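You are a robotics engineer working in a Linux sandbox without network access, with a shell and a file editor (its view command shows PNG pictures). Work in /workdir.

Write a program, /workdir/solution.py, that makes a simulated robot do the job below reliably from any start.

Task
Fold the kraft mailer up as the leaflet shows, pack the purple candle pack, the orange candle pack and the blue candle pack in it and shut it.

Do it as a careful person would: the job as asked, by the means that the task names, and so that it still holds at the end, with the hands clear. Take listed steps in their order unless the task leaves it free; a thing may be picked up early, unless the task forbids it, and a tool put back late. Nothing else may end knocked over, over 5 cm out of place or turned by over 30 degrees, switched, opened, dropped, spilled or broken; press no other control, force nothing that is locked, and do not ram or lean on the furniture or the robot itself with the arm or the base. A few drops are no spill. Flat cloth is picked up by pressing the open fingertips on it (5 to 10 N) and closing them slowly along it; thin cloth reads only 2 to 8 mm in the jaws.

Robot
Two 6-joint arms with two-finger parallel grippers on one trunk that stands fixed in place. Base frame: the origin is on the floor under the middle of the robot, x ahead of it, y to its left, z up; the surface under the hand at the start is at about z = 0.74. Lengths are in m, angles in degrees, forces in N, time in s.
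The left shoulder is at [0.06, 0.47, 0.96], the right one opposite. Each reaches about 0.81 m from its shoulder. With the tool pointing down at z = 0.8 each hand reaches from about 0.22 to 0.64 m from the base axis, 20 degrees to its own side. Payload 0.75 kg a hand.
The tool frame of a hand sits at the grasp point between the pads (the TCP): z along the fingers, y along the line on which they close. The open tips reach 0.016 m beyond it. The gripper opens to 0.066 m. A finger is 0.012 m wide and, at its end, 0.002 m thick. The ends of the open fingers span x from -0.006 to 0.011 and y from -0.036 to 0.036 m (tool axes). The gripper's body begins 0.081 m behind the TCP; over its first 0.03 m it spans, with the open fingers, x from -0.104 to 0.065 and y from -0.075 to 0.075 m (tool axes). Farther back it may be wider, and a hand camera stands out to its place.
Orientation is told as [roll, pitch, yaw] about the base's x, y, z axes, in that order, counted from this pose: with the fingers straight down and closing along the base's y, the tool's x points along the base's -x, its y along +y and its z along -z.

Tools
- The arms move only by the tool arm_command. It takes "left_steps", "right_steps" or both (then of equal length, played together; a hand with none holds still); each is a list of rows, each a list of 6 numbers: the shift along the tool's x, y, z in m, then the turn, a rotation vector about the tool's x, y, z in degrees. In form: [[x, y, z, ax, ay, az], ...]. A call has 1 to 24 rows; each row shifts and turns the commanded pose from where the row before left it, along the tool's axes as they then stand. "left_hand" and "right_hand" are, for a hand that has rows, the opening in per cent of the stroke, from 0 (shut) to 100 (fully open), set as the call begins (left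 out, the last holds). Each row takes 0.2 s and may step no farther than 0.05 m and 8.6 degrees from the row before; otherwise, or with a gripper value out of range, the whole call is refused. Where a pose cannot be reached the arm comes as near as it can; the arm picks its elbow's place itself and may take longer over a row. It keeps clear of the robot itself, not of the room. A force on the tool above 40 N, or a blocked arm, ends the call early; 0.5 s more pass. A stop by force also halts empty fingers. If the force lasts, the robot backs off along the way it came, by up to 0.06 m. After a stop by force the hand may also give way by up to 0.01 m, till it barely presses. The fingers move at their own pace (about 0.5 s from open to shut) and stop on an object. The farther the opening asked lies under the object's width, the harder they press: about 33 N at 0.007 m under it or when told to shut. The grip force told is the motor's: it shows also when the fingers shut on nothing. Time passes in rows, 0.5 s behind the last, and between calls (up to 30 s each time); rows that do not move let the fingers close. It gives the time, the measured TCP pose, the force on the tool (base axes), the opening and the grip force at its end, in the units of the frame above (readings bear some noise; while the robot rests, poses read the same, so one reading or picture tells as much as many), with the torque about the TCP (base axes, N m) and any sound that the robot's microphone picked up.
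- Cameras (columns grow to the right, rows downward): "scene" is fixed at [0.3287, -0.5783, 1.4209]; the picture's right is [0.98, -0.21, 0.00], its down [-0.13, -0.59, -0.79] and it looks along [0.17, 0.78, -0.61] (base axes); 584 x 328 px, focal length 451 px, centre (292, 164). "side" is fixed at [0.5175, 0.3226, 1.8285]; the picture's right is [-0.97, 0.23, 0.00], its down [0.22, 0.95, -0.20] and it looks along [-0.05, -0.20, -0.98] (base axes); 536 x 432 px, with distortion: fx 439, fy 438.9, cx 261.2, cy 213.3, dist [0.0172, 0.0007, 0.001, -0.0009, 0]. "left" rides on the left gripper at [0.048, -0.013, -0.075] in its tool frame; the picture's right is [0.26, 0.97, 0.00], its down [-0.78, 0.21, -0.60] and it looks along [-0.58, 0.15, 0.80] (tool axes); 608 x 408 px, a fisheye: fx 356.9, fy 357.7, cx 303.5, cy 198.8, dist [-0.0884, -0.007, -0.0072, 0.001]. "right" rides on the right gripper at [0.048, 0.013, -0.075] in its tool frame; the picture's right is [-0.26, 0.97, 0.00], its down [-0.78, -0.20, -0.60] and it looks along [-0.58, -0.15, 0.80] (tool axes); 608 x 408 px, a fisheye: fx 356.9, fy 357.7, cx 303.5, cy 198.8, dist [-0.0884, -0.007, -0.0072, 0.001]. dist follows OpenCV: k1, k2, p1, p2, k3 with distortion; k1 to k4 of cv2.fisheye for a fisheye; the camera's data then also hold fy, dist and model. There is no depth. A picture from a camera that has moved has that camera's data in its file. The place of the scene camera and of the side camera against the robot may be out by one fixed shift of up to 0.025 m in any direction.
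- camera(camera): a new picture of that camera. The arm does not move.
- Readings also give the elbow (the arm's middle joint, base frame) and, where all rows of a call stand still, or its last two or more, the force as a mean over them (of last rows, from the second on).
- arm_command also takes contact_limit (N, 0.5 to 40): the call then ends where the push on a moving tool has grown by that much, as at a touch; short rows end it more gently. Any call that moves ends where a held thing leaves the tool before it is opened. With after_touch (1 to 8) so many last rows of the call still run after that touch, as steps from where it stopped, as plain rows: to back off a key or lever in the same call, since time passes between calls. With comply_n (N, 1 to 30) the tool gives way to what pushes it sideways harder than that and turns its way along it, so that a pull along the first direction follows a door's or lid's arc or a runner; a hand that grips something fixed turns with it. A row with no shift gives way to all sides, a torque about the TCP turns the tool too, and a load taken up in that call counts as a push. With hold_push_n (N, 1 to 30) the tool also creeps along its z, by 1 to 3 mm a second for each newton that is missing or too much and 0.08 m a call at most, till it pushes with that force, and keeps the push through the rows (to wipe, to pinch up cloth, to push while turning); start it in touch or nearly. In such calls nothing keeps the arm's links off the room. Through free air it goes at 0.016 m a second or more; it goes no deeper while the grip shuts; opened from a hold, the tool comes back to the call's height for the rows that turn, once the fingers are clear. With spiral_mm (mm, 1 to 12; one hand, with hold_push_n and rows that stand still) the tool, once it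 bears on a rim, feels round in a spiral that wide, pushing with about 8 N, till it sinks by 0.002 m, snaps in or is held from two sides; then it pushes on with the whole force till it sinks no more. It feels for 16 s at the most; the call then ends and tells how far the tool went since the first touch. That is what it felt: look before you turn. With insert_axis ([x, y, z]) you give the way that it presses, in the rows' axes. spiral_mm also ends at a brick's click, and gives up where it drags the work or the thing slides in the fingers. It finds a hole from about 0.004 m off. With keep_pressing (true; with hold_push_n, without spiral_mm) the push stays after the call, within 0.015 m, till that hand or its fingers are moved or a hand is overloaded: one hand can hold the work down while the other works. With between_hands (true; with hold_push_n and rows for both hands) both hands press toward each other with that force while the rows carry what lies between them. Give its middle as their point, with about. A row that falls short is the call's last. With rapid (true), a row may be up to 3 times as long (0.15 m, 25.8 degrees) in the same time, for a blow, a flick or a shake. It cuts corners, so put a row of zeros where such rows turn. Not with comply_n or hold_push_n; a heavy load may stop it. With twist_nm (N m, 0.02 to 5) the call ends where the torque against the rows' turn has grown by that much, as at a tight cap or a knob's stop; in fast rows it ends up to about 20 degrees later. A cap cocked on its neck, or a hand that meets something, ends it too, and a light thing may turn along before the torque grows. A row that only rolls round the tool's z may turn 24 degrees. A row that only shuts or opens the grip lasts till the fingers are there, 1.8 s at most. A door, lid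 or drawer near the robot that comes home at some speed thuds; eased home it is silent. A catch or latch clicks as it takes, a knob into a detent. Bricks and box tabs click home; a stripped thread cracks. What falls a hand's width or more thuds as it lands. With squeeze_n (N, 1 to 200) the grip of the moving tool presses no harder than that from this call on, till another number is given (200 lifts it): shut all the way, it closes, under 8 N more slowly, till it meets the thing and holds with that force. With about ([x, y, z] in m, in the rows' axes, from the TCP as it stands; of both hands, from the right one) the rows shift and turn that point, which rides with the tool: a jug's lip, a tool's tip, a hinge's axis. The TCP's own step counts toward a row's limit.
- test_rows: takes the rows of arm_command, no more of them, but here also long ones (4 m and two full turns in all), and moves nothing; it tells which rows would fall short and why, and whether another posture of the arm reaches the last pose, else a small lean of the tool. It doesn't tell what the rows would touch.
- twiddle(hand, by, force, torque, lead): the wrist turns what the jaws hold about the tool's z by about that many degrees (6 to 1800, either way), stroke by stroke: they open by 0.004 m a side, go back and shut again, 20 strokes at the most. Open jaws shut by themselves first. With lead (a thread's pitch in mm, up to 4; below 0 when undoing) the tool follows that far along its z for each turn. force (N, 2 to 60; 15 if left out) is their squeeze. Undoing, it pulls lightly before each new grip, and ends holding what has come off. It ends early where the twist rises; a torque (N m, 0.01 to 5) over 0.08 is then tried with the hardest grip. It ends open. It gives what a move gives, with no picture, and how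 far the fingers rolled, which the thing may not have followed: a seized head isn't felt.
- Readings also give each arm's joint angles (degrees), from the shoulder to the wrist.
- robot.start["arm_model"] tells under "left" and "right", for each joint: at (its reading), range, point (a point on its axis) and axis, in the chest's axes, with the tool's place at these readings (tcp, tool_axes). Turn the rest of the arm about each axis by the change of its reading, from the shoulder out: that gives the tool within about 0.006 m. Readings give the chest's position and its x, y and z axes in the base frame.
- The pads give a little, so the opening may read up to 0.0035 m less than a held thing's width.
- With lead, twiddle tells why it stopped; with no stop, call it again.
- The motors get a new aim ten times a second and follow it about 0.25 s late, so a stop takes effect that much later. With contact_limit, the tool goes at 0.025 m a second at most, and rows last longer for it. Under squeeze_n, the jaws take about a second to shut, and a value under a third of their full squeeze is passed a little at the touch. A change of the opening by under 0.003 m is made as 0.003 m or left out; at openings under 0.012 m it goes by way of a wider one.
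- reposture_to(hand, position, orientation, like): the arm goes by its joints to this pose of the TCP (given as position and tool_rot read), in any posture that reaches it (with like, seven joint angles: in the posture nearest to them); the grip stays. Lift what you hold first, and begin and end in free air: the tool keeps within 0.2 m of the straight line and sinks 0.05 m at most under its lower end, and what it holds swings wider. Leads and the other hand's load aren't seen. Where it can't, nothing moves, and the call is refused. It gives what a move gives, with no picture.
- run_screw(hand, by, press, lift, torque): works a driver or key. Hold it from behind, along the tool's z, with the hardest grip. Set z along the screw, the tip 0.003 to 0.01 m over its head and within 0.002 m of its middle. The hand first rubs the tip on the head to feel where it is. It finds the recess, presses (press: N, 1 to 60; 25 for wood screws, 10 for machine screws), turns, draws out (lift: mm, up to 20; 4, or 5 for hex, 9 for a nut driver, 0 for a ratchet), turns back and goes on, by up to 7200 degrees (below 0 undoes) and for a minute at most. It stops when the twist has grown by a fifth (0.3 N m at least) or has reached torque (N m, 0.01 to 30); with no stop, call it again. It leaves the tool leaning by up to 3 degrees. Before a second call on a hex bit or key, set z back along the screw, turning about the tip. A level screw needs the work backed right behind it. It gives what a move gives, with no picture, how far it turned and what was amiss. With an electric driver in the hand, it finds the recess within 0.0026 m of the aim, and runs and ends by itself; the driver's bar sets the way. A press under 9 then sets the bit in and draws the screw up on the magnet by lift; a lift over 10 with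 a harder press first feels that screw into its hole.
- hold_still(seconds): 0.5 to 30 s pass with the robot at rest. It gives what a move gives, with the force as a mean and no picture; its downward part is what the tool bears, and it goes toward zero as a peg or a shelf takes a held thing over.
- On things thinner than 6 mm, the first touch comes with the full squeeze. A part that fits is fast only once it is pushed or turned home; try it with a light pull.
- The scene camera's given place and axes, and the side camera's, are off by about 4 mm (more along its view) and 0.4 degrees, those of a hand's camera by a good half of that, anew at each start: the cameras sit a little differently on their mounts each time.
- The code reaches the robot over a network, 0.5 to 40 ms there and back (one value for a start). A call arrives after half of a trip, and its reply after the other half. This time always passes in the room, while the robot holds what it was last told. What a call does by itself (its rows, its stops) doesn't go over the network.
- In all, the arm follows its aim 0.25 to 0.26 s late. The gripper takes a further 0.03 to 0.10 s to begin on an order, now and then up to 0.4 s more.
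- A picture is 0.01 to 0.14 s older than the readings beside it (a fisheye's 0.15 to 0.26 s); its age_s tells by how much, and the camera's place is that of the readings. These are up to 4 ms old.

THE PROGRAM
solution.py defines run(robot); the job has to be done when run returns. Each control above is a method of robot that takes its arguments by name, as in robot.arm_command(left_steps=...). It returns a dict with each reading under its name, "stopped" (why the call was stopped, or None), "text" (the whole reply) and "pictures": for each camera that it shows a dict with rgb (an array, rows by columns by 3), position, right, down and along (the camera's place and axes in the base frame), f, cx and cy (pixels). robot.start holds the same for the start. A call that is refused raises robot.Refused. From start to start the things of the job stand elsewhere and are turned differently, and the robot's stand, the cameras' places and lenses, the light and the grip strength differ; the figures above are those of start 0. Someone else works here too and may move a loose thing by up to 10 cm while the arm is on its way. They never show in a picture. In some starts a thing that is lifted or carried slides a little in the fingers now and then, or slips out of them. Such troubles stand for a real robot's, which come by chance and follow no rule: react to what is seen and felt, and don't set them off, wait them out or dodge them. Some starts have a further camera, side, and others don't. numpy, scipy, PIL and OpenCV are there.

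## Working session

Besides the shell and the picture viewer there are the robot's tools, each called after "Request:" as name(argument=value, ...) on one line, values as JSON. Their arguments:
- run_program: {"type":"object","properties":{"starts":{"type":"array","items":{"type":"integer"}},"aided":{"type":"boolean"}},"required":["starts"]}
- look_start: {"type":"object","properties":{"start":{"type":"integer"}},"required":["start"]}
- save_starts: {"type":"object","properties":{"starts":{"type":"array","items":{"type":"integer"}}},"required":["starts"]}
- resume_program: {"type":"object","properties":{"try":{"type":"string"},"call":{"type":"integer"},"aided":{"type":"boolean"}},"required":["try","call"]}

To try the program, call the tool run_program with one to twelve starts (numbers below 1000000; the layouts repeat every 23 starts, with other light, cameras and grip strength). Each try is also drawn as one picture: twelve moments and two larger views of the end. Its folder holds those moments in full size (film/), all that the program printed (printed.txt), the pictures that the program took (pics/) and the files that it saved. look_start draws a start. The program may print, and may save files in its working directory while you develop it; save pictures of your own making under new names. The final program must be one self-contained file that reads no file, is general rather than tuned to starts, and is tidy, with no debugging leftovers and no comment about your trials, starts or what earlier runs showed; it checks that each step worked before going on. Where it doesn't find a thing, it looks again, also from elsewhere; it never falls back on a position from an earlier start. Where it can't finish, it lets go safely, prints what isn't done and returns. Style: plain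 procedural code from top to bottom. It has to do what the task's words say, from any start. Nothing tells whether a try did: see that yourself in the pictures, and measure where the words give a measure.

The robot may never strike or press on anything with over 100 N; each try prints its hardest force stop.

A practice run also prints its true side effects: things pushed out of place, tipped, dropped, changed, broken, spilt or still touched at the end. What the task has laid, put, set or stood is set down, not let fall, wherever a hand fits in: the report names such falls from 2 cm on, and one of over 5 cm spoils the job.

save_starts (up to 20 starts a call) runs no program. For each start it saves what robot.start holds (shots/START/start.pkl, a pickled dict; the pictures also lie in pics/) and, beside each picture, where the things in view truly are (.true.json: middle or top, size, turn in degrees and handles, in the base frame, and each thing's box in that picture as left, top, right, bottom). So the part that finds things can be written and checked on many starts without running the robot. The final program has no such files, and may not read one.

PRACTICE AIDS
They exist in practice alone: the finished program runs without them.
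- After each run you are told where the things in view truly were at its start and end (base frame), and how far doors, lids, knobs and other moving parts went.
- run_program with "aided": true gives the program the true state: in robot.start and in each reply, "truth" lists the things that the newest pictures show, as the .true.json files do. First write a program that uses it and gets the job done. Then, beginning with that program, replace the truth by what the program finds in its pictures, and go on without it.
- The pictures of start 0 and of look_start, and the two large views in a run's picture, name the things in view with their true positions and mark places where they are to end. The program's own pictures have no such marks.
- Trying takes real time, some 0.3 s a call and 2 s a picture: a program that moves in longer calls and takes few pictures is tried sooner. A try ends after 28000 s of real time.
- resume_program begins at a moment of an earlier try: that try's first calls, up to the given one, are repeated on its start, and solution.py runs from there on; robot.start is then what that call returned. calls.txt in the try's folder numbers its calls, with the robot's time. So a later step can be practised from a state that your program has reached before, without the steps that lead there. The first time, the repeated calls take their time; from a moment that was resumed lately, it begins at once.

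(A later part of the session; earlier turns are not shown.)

```bash
cd /workdir; wc -l src/*.py dev/*.py; cat src/a_geom.py
```

```text
   275 src/a_geom.py
   324 src/b_motion.py
   477 src/d_fold.py
    99 src/e_lid.py
    57 src/f_pack.py
     9 dev/c1.py
    16 dev/c2.py
     8 dev/c3.py
    14 dev/c4.py
    48 dev/cam.py
    33 dev/chk.py
   130 dev/dbg.py
    27 dev/dry.py
    38 dev/e1.py
    18 dev/e10.py
     9 dev/e11.py
    21 dev/e12.py
    21 dev/e13.py
    17 dev/e14.py
    28 dev/e15.py
    25 dev/e16.py
    29 dev/e17.py
    37 dev/e18.py
    17 dev/e19.py
    26 dev/e2.py
     6 dev/e20.py
    12 dev/e21.py
     6 dev/e22.py
     8 dev/e23.py
    16 dev/e24.py
     6 dev/e25.py
     6 dev/e26.py
     9 dev/e27.py
    14 dev/e28.py
    13 dev/e29.py
    10 dev/e3.py
    29 dev/e4.py
    10 dev/e5.py
    19 dev/e6.py
    11 dev/e7.py
    10 dev/e8.py
     8 dev/e9.py
    35 dev/ev.py
    23 dev/f1.py
   197 dev/lib.py
     9 dev/mont.py
    43 dev/ops1.py
    28 dev/ops2.py
   161 dev/ops3.py
   106 dev/ops4.py
   130 dev/ops5.py
    27 dev/opt.py
     8 dev/ov.py
    25 dev/s1.py
    35 dev/s2.py
    16 dev/s3.py
    13 dev/s4.py
    15 dev/s5.py
    11 dev/s6.py
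    14 dev/s7.py
    13 dev/s8.py
    13 dev/s9.py
    13 dev/t1.py
     6 dev/t2.py
    24 dev/t3.py
    11 dev/t4.py
    27 dev/t5.py
    20 dev/t6.py
    12 dev/t7.py
     5 dev/t8.py
    24 dev/t9.py
     9 dev/tab.py
    58 dev/vis.py
  3127 total
"""Folds a kraft mailer, packs three candle packs in it and shuts it.

Lengths are in mm and angles in degrees unless a name says otherwise.  A pose is a 4 x 4 matrix.
A hand's pose is that of the point between its fingertips, with the tool's axes.
"""
from itertools import groupby, product
from types import SimpleNamespace

import cv2
import numpy as np
from scipy import ndimage
from scipy.optimize import least_squares
from scipy.spatial import cKDTree
from scipy.spatial.transform import Rotation

TABLE = 740.0
HANDS = ("left", "right")
X, Y, Z = np.eye(3)
FAR = np.array([[5000.0, 0, 0]])


class Trouble(Exception):
    """A step cannot be done, or did not work."""


# ---------------------------------------------------------------- geometry

def sin(angle):
    return np.sin(np.radians(angle))


def cos(angle):
    return np.cos(np.radians(angle))


def unit(vector):
    vector = np.asarray(vector, float)
    return vector / np.linalg.norm(vector, axis=-1, keepdims=True)


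def wrap(angle):
    return (angle + 180) % 360 - 180


def frame(place=(0, 0, 0), axes=np.eye(3)):
    pose = np.eye(4)
    pose[:3, :3] = axes
    pose[:3, 3] = place
    return pose


def shift(x=0, y=0, z=0):
    return frame((x, y, z))


def spin(axis, angle):
    """Matrix of a turn about a unit axis."""
    k = np.array([[0, -axis[2], axis[1]], [axis[2], 0, -axis[0]], [-axis[1], axis[0], 0]])
    return np.eye(3) + sin(angle) * k + (1 - cos(angle)) * k @ k


def turn(axis, angle, through=(0, 0, 0)):
    axes = spin(axis, angle)
    return frame(through - axes @ through, axes)


def invert(pose):
    return frame(-pose[:3, :3].T @ pose[:3, 3], pose[:3, :3].T)


def apply(pose, points):
    return np.asarray(points, float) @ pose[:3, :3].T + pose[:3, 3]


def on_table(x, y, yaw):
    return frame((x, y, TABLE), spin(Z, yaw))


def yaw_of(pose):
    return np.degrees(np.arctan2(pose[1, 0], pose[0, 0]))


def rotation_between(a, b):
    return Rotation.from_matrix(a[:3, :3].T @ b[:3, :3]).as_rotvec(degrees=True)


def blend(a, b, share):
    axes = a[:3, :3] @ Rotation.from_rotvec(share * rotation_between(a, b), degrees=True).as_matrix()
    return frame(a[:3, 3] + share * (b[:3, 3] - a[:3, 3]), axes)


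def steps_between(a, b, length, angle):
    return max(np.linalg.norm(b[:3, 3] - a[:3, 3]) / length, np.linalg.norm(rotation_between(a, b)) / angle)


def aim(tip, along, across):
    """A hand's pose: fingertips at tip, pointing along, closing as nearly as can be across."""
    along = unit(along)
    across = unit(across - along * np.dot(across, along))
    return frame(tip, np.column_stack([np.cross(across, along), across, along]))


def leaning(tilt, toward):
    """The direction of fingers whose hand leans by tilt toward the given azimuth."""
    return np.array([-sin(tilt) * cos(toward), -sin(tilt) * sin(toward), -cos(tilt)])


# ---------------------------------------------------------------- the arms

SHOULDER = {"left": np.array([60.0, 470, 960]), "right": np.array([60.0, -470, 960])}
JOINT_SIGN = {"left": np.array([-1, 1, 1, -1, 1, -1]), "right": np.ones(6)}
JOINT_RANGE = np.array([[-175, 175], [-104, 70], [18, 178], [-175, 175], [-105, 126], [-175, 175]])
UPPER_ARM = np.array([59.5, 0, 300])
FOREARM = 300.0
TIP = np.array([2.0, 0, 18])  # from the tool's grasp point
HAND_LENGTH = np.array([0, 0, 200.0]) + TIP
DOWN = np.diag([-1.0, 1, -1])
OPEN = 66.0


def arm_links(hand, q):
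    """The hand's pose, and a point on and the direction of each joint's axis."""
    r1 = spin(Z, q[0])
    r2 = r1 @ spin(Y, q[1])
    r3 = r2 @ spin(Y, q[2])
    r4 = r3 @ spin(Z, q[3])
    r5 = r4 @ spin(Y, q[4])
    r6 = r5 @ spin(Z, q[5])
    elbow = SHOULDER[hand] + r2 @ UPPER_ARM
    wrist = elbow + FOREARM * r3[:, 2]
    points = np.array([SHOULDER[hand], SHOULDER[hand], elbow, wrist, wrist, wrist])
    axes = np.array([r1[:, 2], r2[:, 1], r3[:, 1], r4[:, 2], r5[:, 1], r6[:, 2]])
    return frame(wrist + r6 @ HAND_LENGTH, r6), points, axes


def forward(hand, q):
    return arm_links(hand, q)[0]


def postures(hand, pose):
    """The two sets of joint angles, one for each way to bend the wrist, that give a pose."""
    wrist = apply(pose, -HAND_LENGTH) - SHOULDER[hand]
    upper = np.linalg.norm(UPPER_ARM)
    kink = np.arctan2(UPPER_ARM[0], UPPER_ARM[2])
    c = (wrist @ wrist - upper ** 2 - FOREARM ** 2) / (2 * upper * FOREARM)
    if abs(c) > 1:
        return []
    bend = np.arccos(c)
    pitch = np.arctan2(np.hypot(*wrist[:2]), wrist[2]) - np.arctan2(FOREARM * np.sin(bend), upper + FOREARM * c)
    arm = np.degrees([np.arctan2(wrist[1], wrist[0]), pitch - kink, bend + kink])
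    w = (spin(Z, arm[0]) @ spin(Y, arm[1] + arm[2])).T @ pose[:3, :3]
    return [np.r_[arm, np.degrees([np.arctan2(s * w[1, 2], s * w[0, 2]), s * np.arccos(np.clip(w[2, 2], -1, 1)),
                                   np.arctan2(s * w[2, 1], -s * w[2, 0])])] for s in (1, -1)]


def nearest_posture(hand, pose, near):
    found = [near + wrap(q - near) for q in postures(hand, pose)]
    return min(found, key=lambda q: np.abs(q - near).sum()) if found else None


def joint_room(q):
    """How far a posture is from the joints' stops and from a straight wrist."""
    return min((q - JOINT_RANGE[:, 0]).min(), (JOINT_RANGE[:, 1] - q).min(), 2 * (abs(q[4]) - 5))


def hand_blocks():
    """The hand as boxes (lowest corner, highest corner), and the finger that each moves with."""
    blocks = [((-24, -76, -120), (18, 76, -90), 0), ((-37, -45, -153), (23, 45, -118), 0),
              ((-108, -23, -158), (-57, 23, -106), 0), ((-62, -25, -158), (-22, 25, -122), 0),
              ((15, -28, -118), (64, 28, -88), 0), ((-27, -35, -243), (23, 35, -153), 0)]
    for finger in (1, -1):
        for back in range(10, 100, 10):
            flare = min(68, back - 3)
            near, far = sorted([finger * 0.09 * (back - 10), finger * (2 + 0.37 * flare)])
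            blocks.append(((-5 - 0.42 * flare, near, -back), (5 + 0.28 * flare, far, 10 - back), finger))
    return [np.array(column, float) for column in zip(*blocks)]


BLOCK_LOW, BLOCK_HIGH, BLOCK_FINGER = hand_blocks()
CORNERS = np.array([[i, j, k] for i in (0, 1) for j in (0, 1) for k in (0, 1)])


def blocks_at(gap, skip):
    """The hand's boxes at an opening, without the last skip mm of the fingers."""
    keep = BLOCK_HIGH[:, 2] <= -skip
    offset = np.outer(BLOCK_FINGER * gap / 2, Y)
    return (BLOCK_LOW + offset)[keep], (BLOCK_HIGH + offset)[keep]


def hand_clearance(pose, gap, points, skip=0):
    """The least distance from the hand to some points; below 0 where they are inside it."""
    low, high = blocks_at(gap, skip)
    local = apply(invert(pose), points)[:, None]
    outside = np.maximum(low - local, local - high)
    return (np.linalg.norm(np.maximum(outside, 0), axis=2) + np.minimum(outside.max(2), 0)).min()


def hand_corners(pose, gap, skip=0):
    low, high = blocks_at(gap, skip)
    return apply(pose, (low[:, None] + CORNERS * (high - low)[:, None]).reshape(-1, 3))


def arm_points(hand, q, gap):
    """Points on the hand and the forearm."""
    pose, joints, axes = arm_links(hand, q)
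    ring = [side * 33 * axes[4] + up * 24 * np.cross(axes[3], axes[4]) for side in (-1, 1) for up in (-1, 1)]
    forearm = [joints[3] - back * axes[3] + offset for back in range(0, 300, 25) for offset in ring]
    return np.vstack([hand_corners(pose, gap), forearm])


# ---------------------------------------------------------------- the mailer
# Its frame has the origin on the table under the middle of the base, x to the right and y toward the lid.
# A panel's own frame is that of the flat blank with z = 0 in the middle of the card.

CARD = 3.0
WALL_HINGE, LID_HINGE, TUCK_HINGE = 54.0, 118.7, 225.0
EAR_HINGE, WING_HINGE = 99.8, 92.0
OUTER_HINGE, TOP_HINGE, INNER_HINGE, INNER_EDGE = 103.3, 168.3, 175.3, 239.3
SIDES = {"left": -1, "right": 1}
ENDS = {"front": -1, "back": 1}


def mirrored(half):
    return half + [(-x, y) for x, y in reversed(half)]


def mailer_panels():
    """Each panel's parent, a point on its hinge, the way that it points from there, and its outline."""
    panels = {
        "base": (None, None, None, mirrored([(OUTER_HINGE, -54), (OUTER_HINGE, 54)])),
        "front": ("base", -WALL_HINGE * Y, -Y, mirrored([(3, -108.5), (9, -113), (12, -119), (99, -119), (99, -54)])),
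        "back": ("base", WALL_HINGE * Y, Y, mirrored([(99, 54), (99, LID_HINGE)])),
        "lid": ("back", LID_HINGE * Y, Y, mirrored([(WING_HINGE, LID_HINGE), (WING_HINGE, TUCK_HINGE)])),
        "tuck": ("lid", TUCK_HINGE * Y, Y, mirrored([(88, TUCK_HINGE), (88, 266), (84.5, 277), (77, 283), (70, 284.5)])),
    }
    ear = [(EAR_HINGE, 57.3), (145.5, 57.3), (149, 61), (149, 101.5), (127, 115.7), (EAR_HINGE, 117.7)]
    wing = [(92, 121), (110, 126.5), (125, 138), (137, 151), (149, 168), (149, 199.5), (92, 220.5)]
    for side, s in SIDES.items():
        for end, e in ENDS.items():
            panels[f"{side} {end} ear"] = (end, s * EAR_HINGE * X, s * X, [(s * x, e * y) for x, y in ear])
        panels[f"{side} wing"] = ("lid", s * WING_HINGE * X, s * X, [(s * x, y) for x, y in wing])
        for name, parent, near, far, wide, narrow in (
                ("outer", "base", OUTER_HINGE, TOP_HINGE, 55.3, 55.3),
                ("top", f"{side} outer", TOP_HINGE, INNER_HINGE, 53, 52),
                ("inner", f"{side} top", INNER_HINGE, INNER_EDGE, 51.6, 48)):
            outline = [(s * near, -wide), (s * far, -narrow), (s * far, narrow), (s * near, wide)]
            panels[f"{side} {name}"] = (parent, s * near * X, s * X, outline)
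    return panels


PANELS = mailer_panels()


def panel_frame(name, folds):
    """A panel's pose in the mailer's frame, given the angle of each fold that is not flat."""
    parent, hinge, outward, _ = PANELS[name]
    if parent is None:
        return shift(z=CARD / 2)
    return panel_frame(parent, folds) @ turn(np.cross(outward, Z), folds.get(name, 0), hinge)


def panel_samples(name, spacing=6.0):
    outline = np.array(PANELS[name][3], np.float32)
    xs, ys = (np.arange(low + 2, high, spacing) for low, high in zip(outline.min(0), outline.max(0)))
    points = [(x, y) for x in xs for y in ys if cv2.pointPolygonTest(outline, (float(x), float(y)), False) > 0]
    for a, b in zip(outline, np.roll(outline, -1, 0)):
        points += list(np.linspace(a, b, int(np.linalg.norm(b - a) / spacing) + 1, endpoint=False))
    return np.column_stack([points, np.zeros(len(points))])


SAMPLES = {name: panel_samples(name) for name in PANELS}


def mailer_points(folds, without=()):
    return np.vstack([FAR] + [apply(panel_frame(name, folds), SAMPLES[name]) for name in PANELS if name not in without])
```

```bash
cd /workdir; cat src/b_motion.py
```

```text
# ---------------------------------------------------------------- moving the arms
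# The joints are soft, rub, and are read with an offset.  Each command therefore leads the wanted
# angles by what friction, weight and the wanted push take up.

STIFFNESS = np.array([110, 230, 230, 50, 100, 13.0])  # N m per radian
HALF_TURN = turn(Z, 180)
FULL_SQUEEZE = 200

job = SimpleNamespace()
arms = {hand: SimpleNamespace() for hand in HANDS}


def begin(robot):
    job.robot, job.reading = robot, robot.start
    job.box, job.folds, job.obstacles, job.pinned = None, dict.fromkeys(PANELS, 0.0), [], False
    for hand, arm in arms.items():
        arm.offset, arm.push, arm.load = np.zeros(6), np.zeros(3), None
        restart(hand)


def restart(hand):
    """Takes the place where the hand is for the place where it was told to be."""
    arm = arms[hand]
    arm.told, arm.goal, arm.lead = pose_read(hand), joints(hand), np.zeros(6)


def pose_read(hand):
    axes = Rotation.from_euler("xyz", job.reading[hand + "_tool_rot"], degrees=True).as_matrix() @ DOWN
    return frame(1000 * np.array(job.reading[hand + "_position"]), axes) @ frame(TIP)


def joints(hand):
    """The true joint angles."""
    read = np.array(job.reading[hand + "_joint angles"])[[0, 1, 3, 4, 5, 6]] * JOINT_SIGN[hand]
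    if abs(read[4]) > 10:
        read = nearest_posture(hand, pose_read(hand), read)
    return read + arms[hand].offset


def pose_of(hand):
    return forward(hand, joints(hand))


def goal_of(hand):
    return forward(hand, arms[hand].goal)


def gap_of(hand):
    return 1000 * job.reading[hand + "_finger_gap"]


def friction_band(hand, q):
    """The leads at which each joint begins to move backward and forward."""
    pose, points, axes = arm_links(hand, q)
    masses = [(0.8, 0.3 * points[1] + 0.7 * points[2], 2), (0.7, (points[2] + points[3]) / 2, 4),
              (0.3, points[3] + 40 * pose[:3, 2], 5), (0.6, points[3] + 110 * pose[:3, 2] - 15 * pose[:3, 0], 6)]
    load = np.zeros(6)
    for mass, place, borne_by in masses:
        load[:borne_by] += -9.81e-3 * mass * (np.cross(place - points, Z) * axes).sum(1)[:borne_by]
    middle = np.array([0, -0.53, 0.40, -0.05, 0.06, 0]) + np.array([0, -0.119, -0.225, -0.66, -0.51, 0.86]) * load
    width = np.array([0.23, -0.06, 0.25, 0.05, 0.03, 0.34]) + np.array([0, 0.097, 0.036, 0.35, 0.21, -1]) * abs(load)
    return middle - np.maximum(width, 0), middle + np.maximum(width, 0)


def command_for(hand, q):
    """The pose to ask for so that the joints come to q."""
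    arm = arms[hand]
    arm.lead = np.clip(arm.lead + 4 * (q - arm.goal), *friction_band(hand, q))
    arm.goal = q
    pose, points, axes = arm_links(hand, q)
    torque = np.cross(axes, pose[:3, 3] - points) @ arm.push / 1000
    return forward(hand, q - arm.offset + arm.lead + np.degrees(torque / STIFFNESS))


def rows_between(a, b, count):
    a, b = a @ frame(-TIP), b @ frame(-TIP)
    turning = list(rotation_between(a, b) / count)
    return [[float(value) for value in list(blend(a, b, i / count)[:3, :3].T @ (b[:3, 3] - a[:3, 3]) / count / 1000) + turning]
            for i in range(count)]


def call(**arguments):
    """Plays rows.  Tells whether they ran to their end, which they don't when something leaves the fingers."""
    job.reading = job.robot.arm_command(**arguments)
    stopped = job.reading["stopped"]
    if stopped and "left the tool" not in stopped:
        for hand in HANDS:
            arms[hand].push = np.zeros(3)
            restart(hand)
        raise Trouble("the arm was stopped: " + stopped)
    return not stopped


def reposture(hand, q, splits=2):
    """Goes to a posture by the joints.  After it the pose that the robot was told is known exactly."""
    arm = arms[hand]
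    start, lead = arm.goal, arm.lead
    asked = command_for(hand, q)
    tool = asked @ frame(-TIP)
    try:
        job.reading = job.robot.reposture_to(
            hand=hand, position=(tool[:3, 3] / 1000).tolist(), like=np.insert((q - arm.offset) * JOINT_SIGN[hand], 2, 0).tolist(),
            orientation=Rotation.from_matrix(tool[:3, :3] @ DOWN).as_euler("xyz", degrees=True).tolist())
        arm.told = asked
    except job.robot.Refused as refusal:
        arm.goal, arm.lead = start, lead
        if not splits:
            raise Trouble(f"the {hand} arm cannot change its posture: {refusal}") from None
        for part in (0.4 * start + 0.6 * q, q):
            reposture(hand, part, splits - 1)


def opening(hand, gap, squeeze):
    return {} if gap is None else {hand + "_hand": float(np.clip(100 * gap / OPEN, 0, 100)), "squeeze_n": squeeze}


def drive(hand, path, gap=None, squeeze=FULL_SQUEEZE, pushes=None):
    """Plays a list of postures, with an opening and a push (N) for each posture."""
    arm = arms[hand]
    pushes = [arm.push] * len(path) if pushes is None else pushes
    rows = []
    for q, arm.push in zip(path, pushes):
        asked = command_for(hand, q)
        rows += rows_between(arm.told, asked, int(steps_between(arm.told, asked, 46, 8.4)) + 1)
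        arm.told = asked
    for first in range(0, len(rows), 24):
        if not call(**{hand + "_steps": rows[first:first + 24]}, **opening(hand, gap, squeeze)):
            reached = int(np.argmin(np.abs(np.array(path) - joints(hand)).max(1)))
            reposture(hand, path[reached])
            if reached + 1 < len(path):
                drive(hand, path[reached + 1:], gap, squeeze, pushes[reached + 1:])
            return


def grip(hand, gap, squeeze=FULL_SQUEEZE):
    """Sets the opening and tells the one that the fingers have reached."""
    call(**{hand + "_steps": [[0] * 6] * 4}, **opening(hand, gap, squeeze))
    return gap_of(hand)


def wait(seconds):
    job.reading = job.robot.hold_still(seconds=seconds)


def trace(hand, q, poses, pace=25.0):
    """Joint angles that lead from q along straight lines through the poses; None where the arm can't."""
    path = []
    for target in poses:
        start, share = forward(hand, q), 0.0
        stride = 1 / max(1, np.ceil(steps_between(start, target, pace, min(8, pace / 3.5))))
        while share < 1 - 1e-6:
            for part in (1, 0.5, 0.25, 0.1):
                ahead = min(1, share + part * stride)
                found = nearest_posture(hand, blend(start, target, ahead), q)
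                if found is None:
                    return None
                if np.abs(found - q).max() < 14:
                    break
            q, share = found, ahead
            path.append(q)
    return path


def move(hand, poses, pace=25.0, gap=None, squeeze=FULL_SQUEEZE, pushes=None):
    """Straight moves through poses, by pace mm in each fifth of a second, pushing with a force (N) at each."""
    path, forces = [arms[hand].goal], [arms[hand].push]
    for i, pose in enumerate(poses):
        part = trace(hand, path[-1], [pose], pace)
        if part is None or min(joint_room(q) for q in part) < -3:
            raise Trouble(f"the {hand} arm cannot follow a move")
        path += part
        forces += list(np.linspace(forces[-1], np.zeros(3) if pushes is None else pushes[i], len(part) + 1)[1:])
    drive(hand, path[1:], gap, squeeze, forces[1:])


def press(hand, force):
    """Presses down with a force (N) from where the hand is."""
    arm = arms[hand]
    wanted = 0.8 * force
    for _ in range(3):
        pushes = np.linspace(arm.push, (*arm.push[:2], -wanted), 2 + int(abs(wanted + arm.push[2]) / 4))[1:]
        drive(hand, [arm.goal] * len(pushes), pushes=pushes)
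        missing = force - job.reading[hand + "_contact_force"][2]
        if abs(missing) < 0.12 * force or not force:
            return
        wanted = np.clip(wanted + 0.8 * missing, 0.3 * force, 2 * force)


def settle(hand, within=0.8):
    """Takes out what friction has left between the hand and its goal."""
    arm = arms[hand]
    for _ in range(3):
        miss = arm.goal - joints(hand)
        if np.linalg.norm(goal_of(hand)[:3, 3] - pose_of(hand)[:3, 3]) < within:
            return
        low, high = friction_band(hand, arm.goal)
        edge = 0.1 * (high - low)
        moved = np.where(miss > 0, np.maximum(arm.lead + miss, high - edge), np.minimum(arm.lead + miss, low + edge))
        arm.lead = np.where(np.abs(miss) < 0.05, arm.lead, moved)
        asked = forward(hand, arm.goal - arm.offset + arm.lead)
        rows, arm.told = rows_between(arm.told, asked, 2), asked
        call(**{hand + "_steps": rows})


# ---------------------------------------------------------------- finding a way

def other(hand):
    return HANDS[hand == "left"]


def room_around(hand, q, gap, points):
    """The least distance of the hand and forearm from the table, the robot's stand, the other arm and the points."""
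    pose = forward(hand, q)
    own = arm_points(hand, q, gap)
    if arms[hand].load is not None:
        own = np.vstack([own, apply(pose, arms[hand].load)])
    partner = other(hand)
    theirs = arm_points(partner, arms[partner].goal, gap_of(partner))
    near = np.vstack([points.data, theirs])
    near = near[np.linalg.norm(near - apply(pose, (0, 0, -100)), axis=1) < 190]
    return min(own[:, 2].min() - TABLE, np.maximum(own[:, 0] - 195, own[:, 2] - 835).min(),
               points.query(own)[0].min(), cKDTree(theirs).query(own)[0].min() - 15,
               hand_clearance(pose, gap, near) if len(near) else 100)


def surroundings():
    points = [FAR] + job.obstacles
    if job.box is not None:
        points.append(apply(job.box, mailer_points(job.folds)))
    return cKDTree(np.vstack(points))


def joint_line(hand, a, b):
    count = max(1, int(np.ceil(np.abs(b - a).max() / 8)), int(np.ceil(steps_between(forward(hand, a), forward(hand, b), 36, 8))))
    return list(np.linspace(a, b, count + 1)[1:])


def way_points(hand, q):
    """Postures from which to leave or reach q: itself, then ever farther up and back."""
    pose = forward(hand, q)
    home = unit((SHOULDER[hand] - pose[:3, 3]) * (1, 1, 0))
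    found = [q]
    for distance in (50, 100, 160, 230):
        for direction in (Z, -pose[:3, 2], unit(Z + home)):
            higher = nearest_posture(hand, frame(distance * direction) @ pose, q)
            if higher is not None and joint_room(higher) > 0 and np.abs(higher - q).max() < 100:
                found.append(higher)
    return found


def find_way(hand, target, gap):
    """Postures by which the arm gets to the target without touching anything."""
    start, points = arms[hand].goal, surroundings()
    ends = [room_around(hand, q, gap, points) for q in (start, target)]

    def free(a, b, wanted):
        line = joint_line(hand, a, b)
        return all(room_around(hand, line[i], gap, points) > wanted for i in np.argsort(np.abs(np.linspace(-1, 1, len(line)))))

    for margin in (25, 12, 5):
        outs = [q for q in way_points(hand, start) if q is start or free(start, q, min(margin, ends[0] - 2))]
        ins = [q for q in way_points(hand, target) if q is target or free(target, q, min(margin, ends[1] - 2))]
        pairs = [(a, b) for a in outs for b in ins]
        pairs.sort(key=lambda pair: np.abs(np.diff([start, *pair, target], axis=0))[:, :3].sum())
        for a, b in pairs:
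            if free(a, b, min([margin] + [room - 2 for room, q, end in zip(ends, (a, b), (start, target)) if q is end])):
                return [q for q in (a, b) if q is not start and q is not target] + [target]
    raise Trouble(f"the {hand} arm finds no free way")


def travel(hand, target, gap):
    """Takes the hand through free air to a posture."""
    arm = arms[hand]
    arm.push = np.zeros(3)
    way = find_way(hand, target, max(gap, gap_of(hand)))
    gap = gap if arm.load is None else None
    path = [arm.goal]
    for q in way:
        if path[-1][4] * q[4] > 0:
            path += joint_line(hand, path[-1], q)
        else:
            drive(hand, path, gap)
            reposture(hand, q)
            path = [q]
    drive(hand, path, gap)
    reposture(hand, target)


def best_posture(hand, poses, flips=(False, True)):
    """For a row of poses: the room that the joints have, the first posture, and the hand's half turn if any."""
    best = (-np.inf, -np.inf, None, None)
    theirs = cKDTree(arm_points(other(hand), arms[other(hand)].goal, gap_of(other(hand))))
    for flip in flips:
        roll = HALF_TURN if flip else np.eye(4)
        for q in postures(hand, poses[0] @ roll):
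            path = trace(hand, q, [pose @ roll for pose in poses], 40)
            if path is None:
                continue
            room = min(joint_room(p) for p in path)
            for p in path[::2]:
                points = arm_points(hand, p, 0)
                room = min(room, np.maximum(points[:, 0] - 195, points[:, 2] - 835).min(), theirs.query(points)[0].min() - 20,
                           hand_clearance(forward(hand, p), 0, theirs.data) - 5,
                           hand_corners(forward(hand, p), 0, 60)[:, 2].min() - TABLE)
            score = min(room, 12) - np.abs(q - arms[hand].goal).max() / 40
            if room > 0 and score > best[0]:
                best = (score, room, q, roll)
    return best[1:]


def reach(hand, poses, gap, flips=(False, True)):
    """Brings the hand to the first pose, such that it can go on through the others.  Returns its half turn."""
    room, q, roll = best_posture(hand, poses, flips)
    if q is None:
        raise Trouble(f"the {hand} arm cannot reach")
    travel(hand, q, gap)
    return roll


def park(hand):
    """Takes a hand up and out to its own side."""
    reach(hand, [aim((360, 420 if hand == "left" else -300, 960), -Z, Y)], OPEN)
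```

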